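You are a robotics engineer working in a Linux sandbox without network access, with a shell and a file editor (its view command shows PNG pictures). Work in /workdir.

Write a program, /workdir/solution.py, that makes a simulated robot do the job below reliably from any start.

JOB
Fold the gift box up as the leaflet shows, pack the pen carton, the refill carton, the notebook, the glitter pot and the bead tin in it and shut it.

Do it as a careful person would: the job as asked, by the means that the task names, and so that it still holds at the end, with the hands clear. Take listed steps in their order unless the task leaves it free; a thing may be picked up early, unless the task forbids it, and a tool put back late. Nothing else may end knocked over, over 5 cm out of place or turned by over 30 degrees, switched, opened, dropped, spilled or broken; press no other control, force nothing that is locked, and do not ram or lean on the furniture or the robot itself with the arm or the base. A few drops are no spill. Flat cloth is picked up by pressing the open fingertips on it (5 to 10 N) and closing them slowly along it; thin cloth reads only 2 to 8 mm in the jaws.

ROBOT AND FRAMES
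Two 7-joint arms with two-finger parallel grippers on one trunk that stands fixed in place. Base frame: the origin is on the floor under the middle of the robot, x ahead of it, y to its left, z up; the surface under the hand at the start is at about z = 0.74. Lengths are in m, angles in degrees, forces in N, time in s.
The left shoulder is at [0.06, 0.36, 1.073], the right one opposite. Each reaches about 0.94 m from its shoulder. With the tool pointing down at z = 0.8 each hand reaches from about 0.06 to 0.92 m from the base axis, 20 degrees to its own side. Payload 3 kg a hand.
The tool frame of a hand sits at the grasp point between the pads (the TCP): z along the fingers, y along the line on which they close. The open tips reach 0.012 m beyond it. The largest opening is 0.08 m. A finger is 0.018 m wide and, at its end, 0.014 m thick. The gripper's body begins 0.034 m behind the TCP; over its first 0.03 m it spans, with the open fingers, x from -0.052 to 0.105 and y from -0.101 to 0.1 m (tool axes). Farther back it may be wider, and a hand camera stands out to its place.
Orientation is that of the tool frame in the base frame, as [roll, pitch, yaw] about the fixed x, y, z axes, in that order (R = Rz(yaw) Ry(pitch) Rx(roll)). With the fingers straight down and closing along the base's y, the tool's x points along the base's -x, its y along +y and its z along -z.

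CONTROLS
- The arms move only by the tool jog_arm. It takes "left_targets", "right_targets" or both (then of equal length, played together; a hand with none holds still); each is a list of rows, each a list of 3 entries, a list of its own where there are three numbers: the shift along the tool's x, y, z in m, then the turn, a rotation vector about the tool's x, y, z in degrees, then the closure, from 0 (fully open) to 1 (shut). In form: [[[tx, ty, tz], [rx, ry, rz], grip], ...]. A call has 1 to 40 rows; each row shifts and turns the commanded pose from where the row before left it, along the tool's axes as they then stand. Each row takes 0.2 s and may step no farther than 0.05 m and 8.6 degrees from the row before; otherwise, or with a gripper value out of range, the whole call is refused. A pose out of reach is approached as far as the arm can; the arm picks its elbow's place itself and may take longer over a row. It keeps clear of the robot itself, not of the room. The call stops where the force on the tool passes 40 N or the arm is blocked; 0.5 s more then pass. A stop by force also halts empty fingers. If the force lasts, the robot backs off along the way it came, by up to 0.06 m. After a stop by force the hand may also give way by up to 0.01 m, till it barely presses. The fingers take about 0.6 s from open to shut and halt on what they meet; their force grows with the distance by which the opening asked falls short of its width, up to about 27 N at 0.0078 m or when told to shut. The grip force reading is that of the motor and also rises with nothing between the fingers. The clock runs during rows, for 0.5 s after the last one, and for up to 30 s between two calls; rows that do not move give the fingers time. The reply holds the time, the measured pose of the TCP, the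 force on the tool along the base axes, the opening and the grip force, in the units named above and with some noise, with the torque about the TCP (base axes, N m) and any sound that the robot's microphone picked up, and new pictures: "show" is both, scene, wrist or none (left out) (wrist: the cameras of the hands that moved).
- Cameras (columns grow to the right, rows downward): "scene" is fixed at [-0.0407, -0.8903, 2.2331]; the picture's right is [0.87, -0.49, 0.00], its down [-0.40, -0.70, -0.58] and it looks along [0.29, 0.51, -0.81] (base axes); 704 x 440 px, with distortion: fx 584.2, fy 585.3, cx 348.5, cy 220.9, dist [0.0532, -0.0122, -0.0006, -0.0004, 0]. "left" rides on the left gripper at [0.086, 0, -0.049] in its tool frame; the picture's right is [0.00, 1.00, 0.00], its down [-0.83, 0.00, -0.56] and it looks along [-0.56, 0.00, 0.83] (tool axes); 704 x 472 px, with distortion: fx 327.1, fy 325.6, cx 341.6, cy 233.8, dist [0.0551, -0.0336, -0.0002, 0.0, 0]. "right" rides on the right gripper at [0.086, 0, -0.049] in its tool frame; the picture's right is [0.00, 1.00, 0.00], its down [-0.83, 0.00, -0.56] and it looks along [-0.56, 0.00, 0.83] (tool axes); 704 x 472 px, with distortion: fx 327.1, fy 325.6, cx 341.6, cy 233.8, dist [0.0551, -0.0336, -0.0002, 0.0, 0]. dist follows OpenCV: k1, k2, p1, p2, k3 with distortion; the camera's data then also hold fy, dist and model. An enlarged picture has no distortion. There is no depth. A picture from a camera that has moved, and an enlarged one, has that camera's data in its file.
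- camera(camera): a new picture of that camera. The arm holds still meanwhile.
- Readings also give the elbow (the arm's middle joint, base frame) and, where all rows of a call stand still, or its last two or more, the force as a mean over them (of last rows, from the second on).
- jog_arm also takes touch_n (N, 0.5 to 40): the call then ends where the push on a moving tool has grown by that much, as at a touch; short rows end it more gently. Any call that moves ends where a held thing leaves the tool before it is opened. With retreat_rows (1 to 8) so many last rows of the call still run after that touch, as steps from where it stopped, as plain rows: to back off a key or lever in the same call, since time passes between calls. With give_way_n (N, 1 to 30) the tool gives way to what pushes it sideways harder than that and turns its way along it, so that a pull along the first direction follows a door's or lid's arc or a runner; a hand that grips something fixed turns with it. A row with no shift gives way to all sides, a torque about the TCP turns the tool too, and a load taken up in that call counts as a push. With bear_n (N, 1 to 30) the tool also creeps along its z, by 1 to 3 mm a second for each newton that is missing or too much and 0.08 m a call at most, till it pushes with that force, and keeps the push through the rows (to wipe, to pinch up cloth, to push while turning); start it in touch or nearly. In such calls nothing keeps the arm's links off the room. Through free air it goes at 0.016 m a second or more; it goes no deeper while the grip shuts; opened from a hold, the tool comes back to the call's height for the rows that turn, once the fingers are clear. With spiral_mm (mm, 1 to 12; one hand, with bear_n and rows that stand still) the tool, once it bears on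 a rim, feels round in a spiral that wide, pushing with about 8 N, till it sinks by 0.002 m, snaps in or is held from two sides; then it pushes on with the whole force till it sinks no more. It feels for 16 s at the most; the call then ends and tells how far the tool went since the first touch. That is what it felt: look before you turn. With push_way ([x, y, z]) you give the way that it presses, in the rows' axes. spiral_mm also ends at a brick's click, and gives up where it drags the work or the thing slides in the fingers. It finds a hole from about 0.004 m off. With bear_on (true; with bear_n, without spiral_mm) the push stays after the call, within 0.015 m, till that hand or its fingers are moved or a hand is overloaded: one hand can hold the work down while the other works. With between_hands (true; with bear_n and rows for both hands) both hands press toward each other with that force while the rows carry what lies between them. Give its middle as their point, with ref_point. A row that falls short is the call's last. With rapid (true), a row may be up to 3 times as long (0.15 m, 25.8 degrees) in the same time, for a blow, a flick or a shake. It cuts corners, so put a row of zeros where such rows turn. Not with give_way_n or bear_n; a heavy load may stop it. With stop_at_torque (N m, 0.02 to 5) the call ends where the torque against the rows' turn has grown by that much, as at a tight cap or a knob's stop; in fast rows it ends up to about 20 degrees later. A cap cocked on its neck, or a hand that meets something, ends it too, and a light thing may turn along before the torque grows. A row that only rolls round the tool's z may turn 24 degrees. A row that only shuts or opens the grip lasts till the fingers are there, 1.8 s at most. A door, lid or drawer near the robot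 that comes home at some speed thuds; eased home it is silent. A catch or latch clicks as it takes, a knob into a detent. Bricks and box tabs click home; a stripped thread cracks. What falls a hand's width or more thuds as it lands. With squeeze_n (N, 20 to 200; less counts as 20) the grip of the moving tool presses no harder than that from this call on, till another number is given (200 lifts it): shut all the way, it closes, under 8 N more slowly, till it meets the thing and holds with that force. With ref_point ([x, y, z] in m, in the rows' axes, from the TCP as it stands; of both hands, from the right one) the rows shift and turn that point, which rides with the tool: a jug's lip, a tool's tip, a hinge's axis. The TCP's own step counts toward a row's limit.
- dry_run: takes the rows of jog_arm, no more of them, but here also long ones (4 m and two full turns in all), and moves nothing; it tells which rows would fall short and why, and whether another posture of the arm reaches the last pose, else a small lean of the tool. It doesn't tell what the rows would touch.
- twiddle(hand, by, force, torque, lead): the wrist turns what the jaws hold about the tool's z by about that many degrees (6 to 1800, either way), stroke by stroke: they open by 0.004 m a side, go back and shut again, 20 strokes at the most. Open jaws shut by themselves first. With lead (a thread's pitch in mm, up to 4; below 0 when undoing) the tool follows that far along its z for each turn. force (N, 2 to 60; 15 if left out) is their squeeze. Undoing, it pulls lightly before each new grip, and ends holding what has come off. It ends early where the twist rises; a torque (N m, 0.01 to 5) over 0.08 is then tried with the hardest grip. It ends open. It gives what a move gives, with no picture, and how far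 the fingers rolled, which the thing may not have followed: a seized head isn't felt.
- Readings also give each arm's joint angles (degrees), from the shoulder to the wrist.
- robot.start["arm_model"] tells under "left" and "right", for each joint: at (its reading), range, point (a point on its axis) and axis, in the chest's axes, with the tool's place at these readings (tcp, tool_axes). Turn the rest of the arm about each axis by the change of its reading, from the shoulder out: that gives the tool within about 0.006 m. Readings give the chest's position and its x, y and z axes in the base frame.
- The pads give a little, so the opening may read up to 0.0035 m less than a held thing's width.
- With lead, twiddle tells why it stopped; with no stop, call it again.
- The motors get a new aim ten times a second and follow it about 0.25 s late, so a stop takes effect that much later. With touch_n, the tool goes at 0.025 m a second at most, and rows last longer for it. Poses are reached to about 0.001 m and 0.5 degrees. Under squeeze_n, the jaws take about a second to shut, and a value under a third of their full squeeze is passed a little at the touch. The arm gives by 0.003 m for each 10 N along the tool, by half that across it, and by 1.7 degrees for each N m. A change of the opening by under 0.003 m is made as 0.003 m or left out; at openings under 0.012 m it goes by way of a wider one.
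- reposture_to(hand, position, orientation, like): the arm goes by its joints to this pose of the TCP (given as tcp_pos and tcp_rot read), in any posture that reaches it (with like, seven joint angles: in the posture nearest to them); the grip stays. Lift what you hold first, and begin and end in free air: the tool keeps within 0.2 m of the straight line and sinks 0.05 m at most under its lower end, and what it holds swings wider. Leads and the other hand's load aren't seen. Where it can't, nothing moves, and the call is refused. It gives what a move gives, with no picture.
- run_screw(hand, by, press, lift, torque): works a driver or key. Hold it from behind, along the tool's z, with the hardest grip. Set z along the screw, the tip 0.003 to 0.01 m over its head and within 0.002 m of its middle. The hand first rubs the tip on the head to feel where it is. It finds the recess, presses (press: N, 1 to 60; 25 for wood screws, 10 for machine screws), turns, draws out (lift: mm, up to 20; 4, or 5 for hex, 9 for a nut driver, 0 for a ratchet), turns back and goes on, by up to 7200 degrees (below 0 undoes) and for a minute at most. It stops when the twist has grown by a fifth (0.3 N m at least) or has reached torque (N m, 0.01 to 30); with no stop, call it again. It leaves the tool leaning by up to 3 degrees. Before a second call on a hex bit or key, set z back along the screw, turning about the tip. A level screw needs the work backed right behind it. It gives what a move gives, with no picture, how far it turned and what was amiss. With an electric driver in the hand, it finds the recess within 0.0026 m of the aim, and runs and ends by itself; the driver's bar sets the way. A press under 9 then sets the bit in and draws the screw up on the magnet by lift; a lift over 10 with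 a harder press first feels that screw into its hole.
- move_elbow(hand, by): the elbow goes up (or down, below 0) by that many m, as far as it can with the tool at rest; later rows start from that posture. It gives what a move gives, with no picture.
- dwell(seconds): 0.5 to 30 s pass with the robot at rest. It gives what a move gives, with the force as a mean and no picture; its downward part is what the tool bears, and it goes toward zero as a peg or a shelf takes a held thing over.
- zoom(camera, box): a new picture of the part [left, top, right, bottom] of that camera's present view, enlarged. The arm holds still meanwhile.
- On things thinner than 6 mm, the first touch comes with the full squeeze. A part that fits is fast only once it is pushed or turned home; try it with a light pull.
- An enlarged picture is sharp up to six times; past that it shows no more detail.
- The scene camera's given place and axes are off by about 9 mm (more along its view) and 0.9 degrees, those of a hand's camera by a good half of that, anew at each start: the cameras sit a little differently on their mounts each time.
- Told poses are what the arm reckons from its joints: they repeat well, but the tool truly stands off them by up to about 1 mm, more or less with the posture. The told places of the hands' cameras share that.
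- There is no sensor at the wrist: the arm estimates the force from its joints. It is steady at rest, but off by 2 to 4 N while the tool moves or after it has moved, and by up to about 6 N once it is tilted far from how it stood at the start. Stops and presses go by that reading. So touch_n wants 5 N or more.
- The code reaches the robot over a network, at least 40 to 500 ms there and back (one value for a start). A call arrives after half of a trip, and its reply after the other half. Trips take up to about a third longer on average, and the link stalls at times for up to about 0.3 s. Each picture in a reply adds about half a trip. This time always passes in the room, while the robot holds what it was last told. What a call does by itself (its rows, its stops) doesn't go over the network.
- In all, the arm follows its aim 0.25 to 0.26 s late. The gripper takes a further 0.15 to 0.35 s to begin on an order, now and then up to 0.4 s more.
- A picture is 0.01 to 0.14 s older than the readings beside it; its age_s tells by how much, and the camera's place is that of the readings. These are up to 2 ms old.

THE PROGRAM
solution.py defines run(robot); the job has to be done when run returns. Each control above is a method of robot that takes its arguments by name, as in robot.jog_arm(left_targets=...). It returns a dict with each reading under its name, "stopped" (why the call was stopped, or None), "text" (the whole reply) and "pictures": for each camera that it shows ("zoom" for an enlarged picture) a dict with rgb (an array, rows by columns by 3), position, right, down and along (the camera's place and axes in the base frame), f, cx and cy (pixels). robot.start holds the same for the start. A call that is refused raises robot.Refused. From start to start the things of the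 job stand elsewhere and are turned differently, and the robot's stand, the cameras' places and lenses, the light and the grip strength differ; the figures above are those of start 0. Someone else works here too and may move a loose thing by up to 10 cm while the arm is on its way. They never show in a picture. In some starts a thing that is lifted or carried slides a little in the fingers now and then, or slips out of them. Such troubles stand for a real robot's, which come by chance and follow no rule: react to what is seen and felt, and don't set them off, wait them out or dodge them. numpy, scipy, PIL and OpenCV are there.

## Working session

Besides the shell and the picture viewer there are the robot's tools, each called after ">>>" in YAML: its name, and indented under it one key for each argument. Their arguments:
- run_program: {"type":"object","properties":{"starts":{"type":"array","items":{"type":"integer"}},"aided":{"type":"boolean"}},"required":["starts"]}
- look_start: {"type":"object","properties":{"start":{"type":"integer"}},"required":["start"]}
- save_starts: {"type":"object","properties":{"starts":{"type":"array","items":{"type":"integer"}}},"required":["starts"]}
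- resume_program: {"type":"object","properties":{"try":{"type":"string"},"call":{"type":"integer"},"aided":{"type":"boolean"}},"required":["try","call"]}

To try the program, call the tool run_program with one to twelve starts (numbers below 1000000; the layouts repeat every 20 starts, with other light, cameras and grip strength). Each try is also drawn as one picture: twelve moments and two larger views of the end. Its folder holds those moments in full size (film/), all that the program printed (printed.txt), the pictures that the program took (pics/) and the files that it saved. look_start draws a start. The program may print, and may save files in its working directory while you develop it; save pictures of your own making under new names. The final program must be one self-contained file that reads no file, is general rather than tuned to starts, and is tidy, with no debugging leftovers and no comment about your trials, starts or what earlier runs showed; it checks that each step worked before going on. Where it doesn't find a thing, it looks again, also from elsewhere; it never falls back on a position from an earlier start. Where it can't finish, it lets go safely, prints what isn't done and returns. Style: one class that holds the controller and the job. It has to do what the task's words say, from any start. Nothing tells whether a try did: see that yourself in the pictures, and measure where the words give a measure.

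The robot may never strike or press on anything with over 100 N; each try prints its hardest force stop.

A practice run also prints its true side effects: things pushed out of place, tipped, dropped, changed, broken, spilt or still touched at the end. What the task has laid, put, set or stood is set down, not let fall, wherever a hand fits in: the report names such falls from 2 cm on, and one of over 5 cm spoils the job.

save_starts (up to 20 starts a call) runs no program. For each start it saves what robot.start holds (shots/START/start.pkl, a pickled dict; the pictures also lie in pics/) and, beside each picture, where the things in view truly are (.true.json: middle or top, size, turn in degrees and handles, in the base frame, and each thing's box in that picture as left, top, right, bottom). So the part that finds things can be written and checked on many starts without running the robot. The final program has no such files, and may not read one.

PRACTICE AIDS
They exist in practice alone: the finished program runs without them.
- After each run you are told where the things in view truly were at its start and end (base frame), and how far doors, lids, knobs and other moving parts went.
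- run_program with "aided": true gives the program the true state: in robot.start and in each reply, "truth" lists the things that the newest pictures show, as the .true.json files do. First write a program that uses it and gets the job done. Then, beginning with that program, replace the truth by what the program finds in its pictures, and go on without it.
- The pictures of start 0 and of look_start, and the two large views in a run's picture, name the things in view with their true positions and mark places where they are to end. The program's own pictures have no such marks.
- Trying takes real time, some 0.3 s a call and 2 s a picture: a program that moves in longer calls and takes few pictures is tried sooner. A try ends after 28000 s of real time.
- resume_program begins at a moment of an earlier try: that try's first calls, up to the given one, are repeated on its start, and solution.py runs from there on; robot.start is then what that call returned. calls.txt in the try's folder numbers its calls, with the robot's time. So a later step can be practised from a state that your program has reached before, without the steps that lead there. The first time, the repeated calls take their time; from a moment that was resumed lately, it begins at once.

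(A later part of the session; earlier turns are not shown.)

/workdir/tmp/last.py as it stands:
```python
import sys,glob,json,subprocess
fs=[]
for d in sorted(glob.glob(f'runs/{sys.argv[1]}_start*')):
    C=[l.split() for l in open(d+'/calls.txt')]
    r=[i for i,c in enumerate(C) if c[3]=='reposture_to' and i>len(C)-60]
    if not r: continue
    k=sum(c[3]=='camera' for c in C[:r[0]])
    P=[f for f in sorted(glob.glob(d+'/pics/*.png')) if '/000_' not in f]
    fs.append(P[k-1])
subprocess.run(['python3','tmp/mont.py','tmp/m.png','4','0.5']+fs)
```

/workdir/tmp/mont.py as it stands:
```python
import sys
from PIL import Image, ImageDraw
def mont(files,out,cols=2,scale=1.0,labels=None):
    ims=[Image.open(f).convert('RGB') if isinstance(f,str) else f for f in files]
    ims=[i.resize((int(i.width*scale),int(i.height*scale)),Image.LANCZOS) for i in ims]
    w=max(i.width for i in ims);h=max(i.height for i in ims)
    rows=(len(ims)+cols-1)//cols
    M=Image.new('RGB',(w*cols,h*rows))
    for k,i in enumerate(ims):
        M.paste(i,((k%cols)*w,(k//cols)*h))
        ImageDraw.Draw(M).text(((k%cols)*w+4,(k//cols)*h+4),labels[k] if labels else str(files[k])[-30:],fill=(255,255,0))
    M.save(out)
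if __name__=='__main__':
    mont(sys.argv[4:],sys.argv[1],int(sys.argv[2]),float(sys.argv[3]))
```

```bash
cd /workdir; sed -n 205,260p runs/133_start226/calls.txt | tr '\n' ';'; echo; grep -n "def stand_up" -A24 src/e_job.py; grep -n "def pry" -A26 src/e_job.py; sed -n 161,175p src/b_move.py; cp tmp/m.png tmp/m_old.png; python3 tmp/last.py 133
```

```text
205 382.2 s jog_arm;206 384.1 s jog_arm;207 386.6 s jog_arm;208 388.1 s jog_arm;209 390.9 s jog_arm;210 393.9 s jog_arm;211 394.1 s camera;212 394.4 s camera;213 396.3 s jog_arm;214 398.0 s jog_arm;215 398.2 s camera;216 398.6 s camera;217 399.8 s jog_arm;218 402.1 s jog_arm;219 403.0 s jog_arm;220 404.8 s jog_arm;221 405.9 s jog_arm;222 412.0 s jog_arm;223 417.7 s dwell;224 420.6 s jog_arm;225 420.8 s camera;226 421.1 s camera;227 423.3 s jog_arm;228 425.0 s jog_arm;229 425.2 s camera;230 425.5 s camera;231 426.8 s jog_arm;232 429.0 s jog_arm;233 429.9 s jog_arm;234 433.0 s jog_arm;235 433.2 s camera;236 433.5 s camera;237 434.6 s jog_arm;238 436.1 s jog_arm;239 437.8 s jog_arm;240 440.3 s jog_arm;241 441.8 s jog_arm;242 444.5 s jog_arm;243 448.1 s jog_arm;244 448.3 s camera;245 448.6 s camera;246 449.7 s jog_arm;247 451.9 s jog_arm;248 455.1 s jog_arm;249 456.0 s jog_arm;250 456.9 s jog_arm;251 458.4 s jog_arm;252 459.3 s jog_arm;253 460.2 s jog_arm;254 461.7 s jog_arm;255 462.6 s jog_arm;256 463.4 s jog_arm;257 464.9 s jog_arm;258 465.8 s jog_arm;259 466.7 s jog_arm;260 467.6 s jog_arm;
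190:    def stand_up(self, name, pad, length, holds, peak, least, stiffening=0, back=0):
191-        """Fold a side or a wing upright. The other hand holds the card: at one spot for prying, at another after."""
192-        def at(spot, push=None, over=False):
193-            return self.backed(self.at(pad, spot, push, x=8.5 * over, pitch=16), back)
194-
195-        swept = False
196-        for _ in range(9):
197-            if self.angle[name] >= least:
198-                return
199-            swept = bool(self.angle[name] >= OFF_TABLE[swept])
200-            self.hold(OTHER[pad.hand], *holds[swept])
201-            if swept:
202-                self.sweep(name, at, pad.hand, length, peak, stiffening)
203-                peak += 2
204-            else:
205-                self.pry(name, pad, length, 22 + 670 / length)
206-        raise Failed(f'the {name} does not stand up')
207-
208-    def fold_side(self, sx):
209-        hand = 'right' if sx > 0 else 'left'
210-        y = SIGN[hand]
211-        if sx > 0:
212-            self.make_room('far side')
213-        pad = Pad(hand, (91.5 * sx, (68 - 2 * sx) * y), (sx, 0), (0, y))
214-        holds = ((22 * sx, -68 * y), 22), ((38, -80), 10) if sx < 0 else ((-16, 80), 0)
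132:    def pry(self, name, pad, length, peak, opening=80):
133-        """Lift a panel off the table by friction: press a pad against its edge, rock it up and carry the edge on."""
134-        hand, push, rock = pad.hand, 11, 16
135-        heel = partial(self.at, pad, opening=opening, lean=2.1, x=-8.5, yaw=-5)
136-        toe = partial(heel, x=8.5, yaw=5, pitch=rock)
137-        self.travel(hand, heel((length + 3, 9)))
138-        self.look()
139-        self.move(hand, [heel((length + 3, 7))], 15)
140-        idle = self.force(hand)
141-        self.move(hand, [heel((length + 3, 0.6)), heel((length + 3, 0.4), (0, -5))], 15)
142-        ground = self.pad_spot(pad, -8.5, opening / 2)[1] - 0.1
143-        self.move(hand, [heel((length + 3, ground), (0, -1)), heel((length, ground), (0, -1)),
144-                         heel((length, ground), (-0.7 * push, -2))], 10)
145-        edge = self.pad_spot(pad, -8.5, opening / 2)[0] + 0.04 * (self.force(hand) - idle)[:2] @ pad.outward
146-        way = [heel((edge, ground), (-push, -1))]
147-        for pitch in range(2, rock + 1, 2):
148-            rise = 17 * along(pitch)[1] + 0.4
149-            way.append(heel((edge - rise ** 2 / 2 / length, ground + rise), (-push, rise / 6), pitch=pitch))
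150-        self.move(hand, way, 20, 12)
151-        self.move(hand, [heel((edge - 0.3, ground + rise), (-push, 0.8), pitch=rock, yaw=0),
152-                         toe((edge - 0.3, ground + 0.4), (-push, 0.8))], rate=20)
153-
154-        def arc(angle, out=0):
155-            return on_card((edge + out, angle)) - (0, rise - ground - 0.4)
156-
157-        angles = np.arange(430 / length, peak + 1, 3)
158-        self.move(hand, [toe(arc(angle), (-0.85 * push, min(angle / 8, 2.5))) for angle in angles], 30)
    def take_posture(self, hand, goal, like):
        """Go to a pose in free air, in the posture that is nearest to the given joint angles."""
        position = (goal.position + TABLE * UP) / 1000
        orientation = Rotation.from_matrix(goal.axes).as_euler('xyz', degrees=True)
        self.by_joints('reposture_to', hand, position=position.tolist(), orientation=orientation.tolist(), like=like)

    def swing_elbow_out(self):
        """Close to its shoulder the right arm may turn its elbow inward, into the way of the left arm."""
        if self.now['right_elbow'][1] > -0.39:
            self.let_go()
            self.rest('left')
            self.travel('right', Pose(vec(450, -450, 340), tool((0, -1)), 80))
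            self.take_posture('right', self.aim['right'], [-65, 35, 50, 120, -30, 50, -80])

    def reset_left_arm(self):
```

View /workdir/runs/133_start226/film.png

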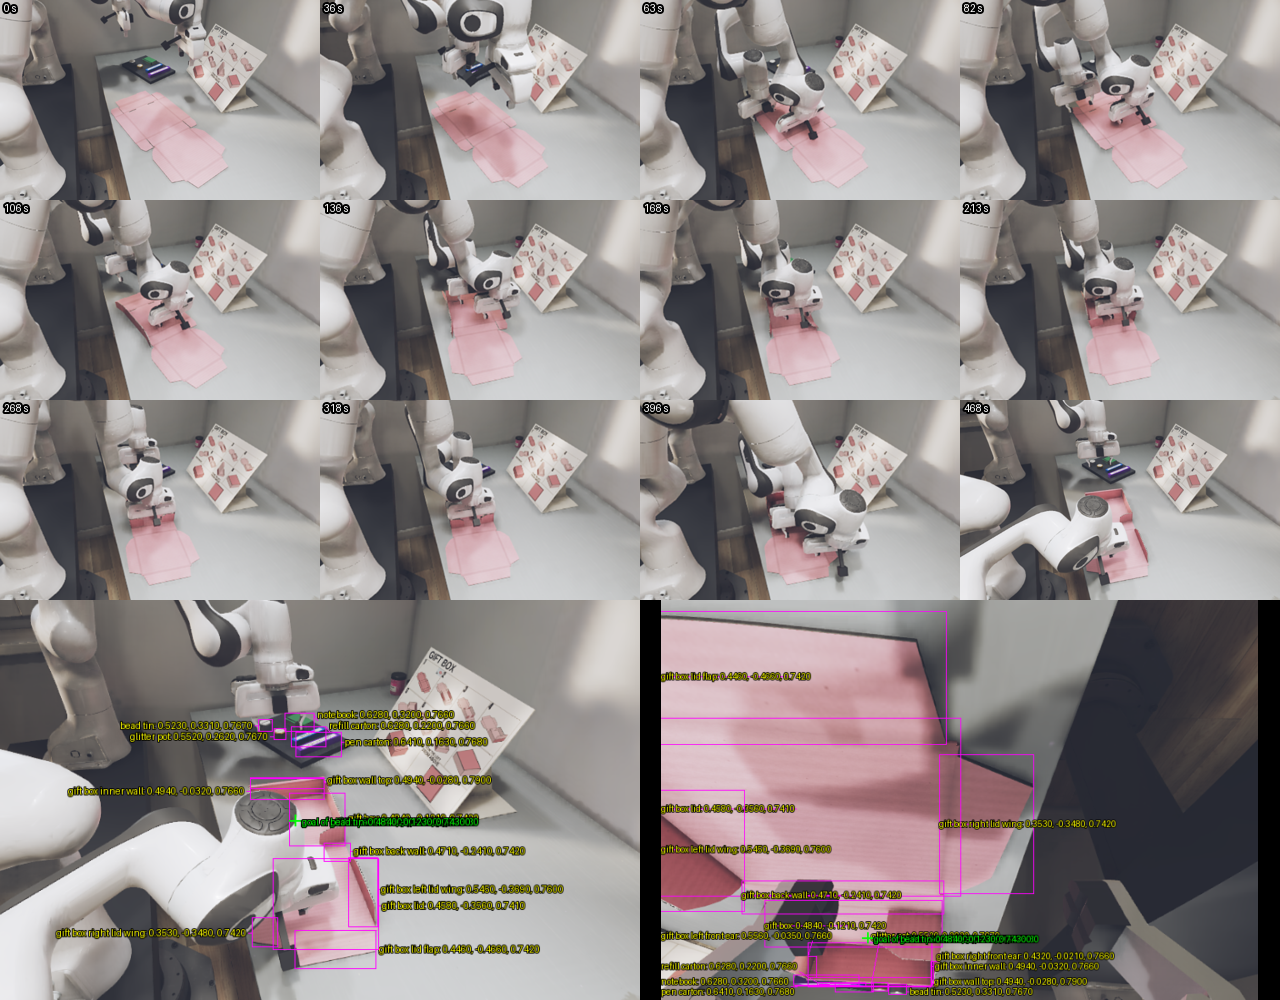

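View /workdir/tmp/m.png

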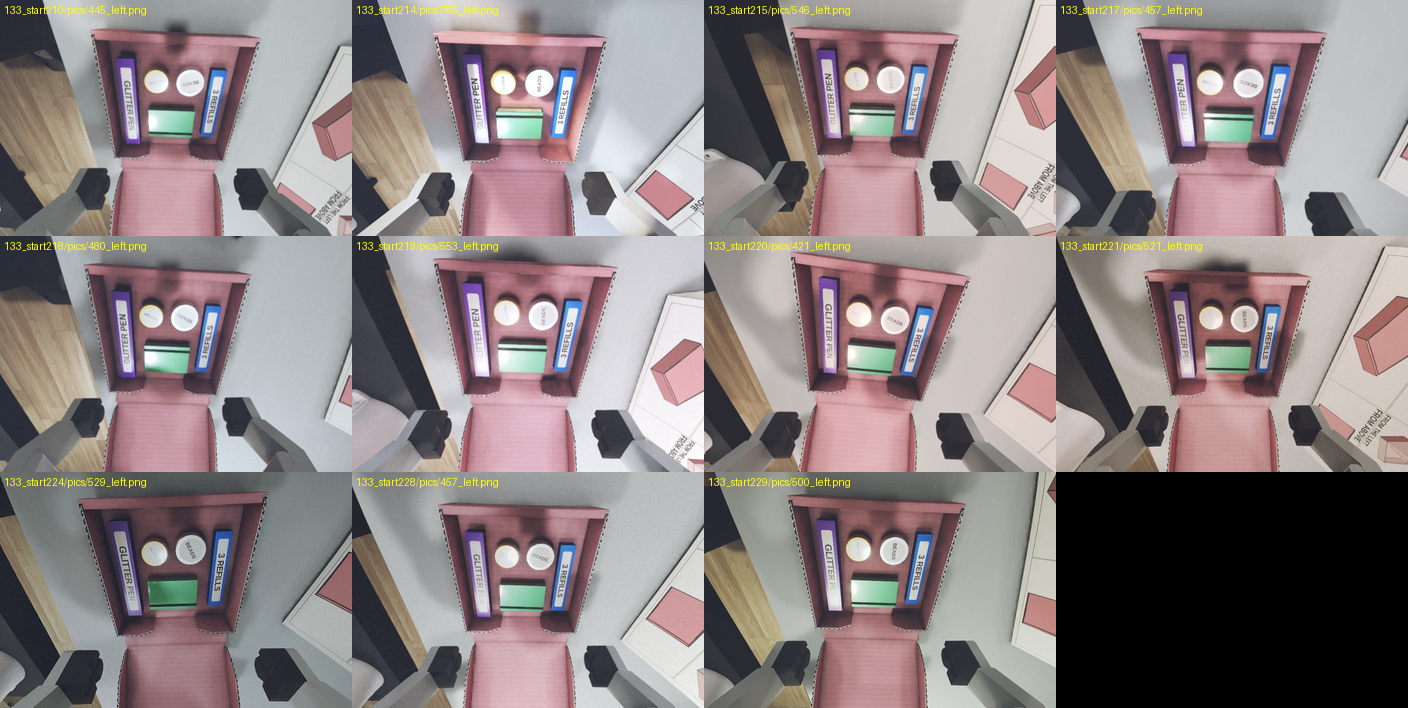

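```bash
cd /workdir && cmp solution.py tmp/final6.py && echo same && python3 -m py_compile solution.py && wc -l solution.py && grep -n -i -E "truth|open\(|pickle|np\.load|imwrite|start [0-9]|TODO|debug" solution.py; grep -n "^class \|^def " solution.py; cat src/g_shut.py | tail -120
```

```text
same
1584 solution.py
75:class Failed(Exception):
79:def vec(*values):
83:def along(angle):
87:def across(angle):
91:def bearing(way):
95:def unit(vectors):
99:def turn(rotvec):
103:def spin(yaw):
107:def wrap(angle, period=360):
111:def placed(points, pose):
116:def tool(camera, lean=(0, 0)):
122:def on_card(*links, off=-HALF):
131:def dots(corners, step):
145:def oblong(length, width):
149:def outside(points, pose, size):
155:def family(name):
160:def blank():
203:class GiftBox:
1583:def run(robot):

    def on_flap(self, fold, flap, length, force=0, off=0):
        spot, way = on_card((48, 90), (183.1, fold), (length, flap), off=-HALF - off), force * across(90 + fold + flap)
        return self.pose('left', (0, -96.5 - spot[0], spot[1]), tool((0, 1), (0, 40)), (-9, 0, 12), 50,
                         vec(0, -way[0], way[1]))

    def tuck(self):
        """Swing the lid down and tuck its flap in behind the front wall."""
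        def on_wall(z, y=97, force=0):
            return self.pose('left', (0, y, z), tool((0, 1), (0, 40)), (9, 0, 12), 50, -force * UP)

        self.lift_left_elbow()
        self.travel('left', on_wall(70), 120)
        self.lift_left_elbow()
        self.move('left', [on_wall(51), on_wall(51, force=14)], 20)
        wall, fold, flap = (self.angle[name] for name in ('back wall', 'lid', 'flap'))
        first = self.on_lid(wall, fold, 171, 20)
        self.travel('right', first._replace(position=first.position - 20 * spin(self.box[2])[:, 1]), 210)
        way = [self.on_lid(a, max(fold, np.interp(a - wall, (0, 15), (fold, 20))), 171, min(20 + 0.65 * (a - wall), 35))
               for a in np.arange(wall, 88, 4)]
        self.move('right', way + [self.on_lid(90, max(a, fold), 171, 35) for a in (24, 28)], 100)
        self.move('right', [self.on_lid(90, max(a, fold), np.interp(a, (28, 50), (171, 90)), 35, 1)
                            for a in range(30, 51, 4)], 80)
        self.move('left', [on_wall(52), on_wall(58, 105), on_wall(85, 160)], 60)
        way = [self.astride(a, 2, gap) for a, gap in ((58, 8), (62, 6), (66, 4), (70, 2), (73, 0.3))]
        self.move('right', [self.on_lid(90, 54, 82, 34, 2)] + way, 40)
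        self.move('left', [self.on_flap(73, flap, 30, off=10)], 80)
        self.move('left', [self.on_flap(73, a, 30, min((a - flap) / 5, 3)) for a in np.linspace(flap, 101, 7)], 20)
        folds = (75, 77, 79, 81)
        self.move('left', [self.on_flap(a, 101, 30 - (a - 73) * 2.2, 3) for a in folds], 20,
                  other_way=[self.astride(a, 3) for a in folds])
        self.move('left', [self.on_flap(81, 101, 12, off=8), on_wall(85, 160)], 50)
        self.move('right', [self.astride(a, 4) for a in (84, 86)], 10)
        self.wait(4)
        self.move('right', [self.astride(86, gap=6, above=6)], 30)
        self.move('right', [self.shifted('right', 80 * UP)])
        self.angle.update({'back wall': 88, 'lid': 89, 'flap': 88})

    def shut(self):
        def on_rim(z, force=0):
            return self.pose('left', (0, 87, z), tool((0, 1)), opening=60, push=-force * UP)

        if self.angle['back wall'] + self.angle['lid'] < 160:
            self.reset_left_arm()
            self.rest('left')
            self.measure(**{'back wall': (20, 70)})
            self.tuck()
            self.take_stock(LIDS[3:], **{'back wall': (40, 92)})
        if self.angle['back wall'] + self.angle['lid'] >= 160:
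            self.travel('left', on_rim(100), 115)
            self.move('left', [on_rim(52.5), on_rim(52.5, 10)], 25)
            self.wait(3)
            self.move('left', [on_rim(70)], 40)
            self.angle.update({'back wall': 88, 'lid': 92})
            self.take_stock(LIDS[3:], **{'back wall': (40, 92)})
        if self.angle['back wall'] + self.angle['lid'] < 172:
            raise Failed('the lid does not stay down')

    # ---------------------------------------------------------------- the job

    def back_off(self):
        """Let go of the card, and lift both hands clear of it and of each other."""
        self.held = None
        for hand in HANDS:
            if self.aim[hand].opening < 30 and self.width(hand) < 10:
                self.feel(hand, [self.shifted(hand, 0, 30)] * 3, 80)
        left, right = (self.aim[hand].position for hand in HANDS)
        rise = UP * max(20, 120 - min(left[2], right[2]))
        apart = unit(left - right) * (50, 50, 0) * (np.linalg.norm((left - right)[:2]) < 300)
        ways = [[self.shifted(hand, 0.6 * rise), self.shifted(hand, rise + SIGN[hand] * apart)] for hand in HANDS]
        self.feel('left', ways[0], 80, other_way=ways[1])
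        for hand in HANDS:
            self.settle(hand)

    def steps(self):
        """Each step, and how to find out how far it has got before it is tried again."""
        def stock(*names, variants=({},), low=0, high=110):
            return partial(self.take_stock, variants, **dict.fromkeys(names, (low, high)))

        steps = [('find the card', self.survey, self.back_off)]
        for sx, side in SIDE.items():
            steps += [(f'fold the {side} side', partial(self.fold_side, sx), stock(f'{side} side'))]
        for sy, end in END.items():
            ears = [f'{side} {end} ear' for side in SIDE.values()]
            steps += [(f'fold the {end} ears', partial(self.fold_ears, sy), stock(*ears, low=-12))]
        steps += [('fold the front wall', self.fold_front, self.take_stock_of_front)]
        for sx, side in reversed(SIDE.items()):
            steps += [(f'fold the {side} wing', partial(self.fold_wing, sx), stock(f'{side} wing'))]
        steps += [('fold the flap', self.fold_flap, stock('flap')),
                  ('raise the lid', self.raise_lid, stock('back wall', variants=LIDS[:3], high=60))]
        for name in ITEMS:
            steps += [(f'pack the {name}', partial(self.pack, name), partial(self.take_stock_of_item, name))]
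        return steps + [('check the order', self.check_order, self.look),
                        ('shut the lid', self.shut, stock('back wall', variants=LIDS, low=20, high=92))]

    def attempt(self, task, step, take_stock):
        for again in range(5):
            try:
                if again:
                    take_stock()
                step()
                return True
            except (Failed, ValueError) as failure:
                print(f'Could not {task}: {failure}.')
                self.back_off()
        return False

    def run(self):
        steps = self.steps()
        while steps and self.attempt(*steps[0]):
            steps.pop(0)
        if self.in_hand and self.holds(self.in_hand):
            with suppress(Failed):
                self.put_back(self.in_hand)
        self.back_off()
        print(f'Not done: {", ".join(step[0] for step in steps)}.' if steps else 'The box is folded, packed and shut.')


def run(robot):
    GiftBox(robot).run()
```

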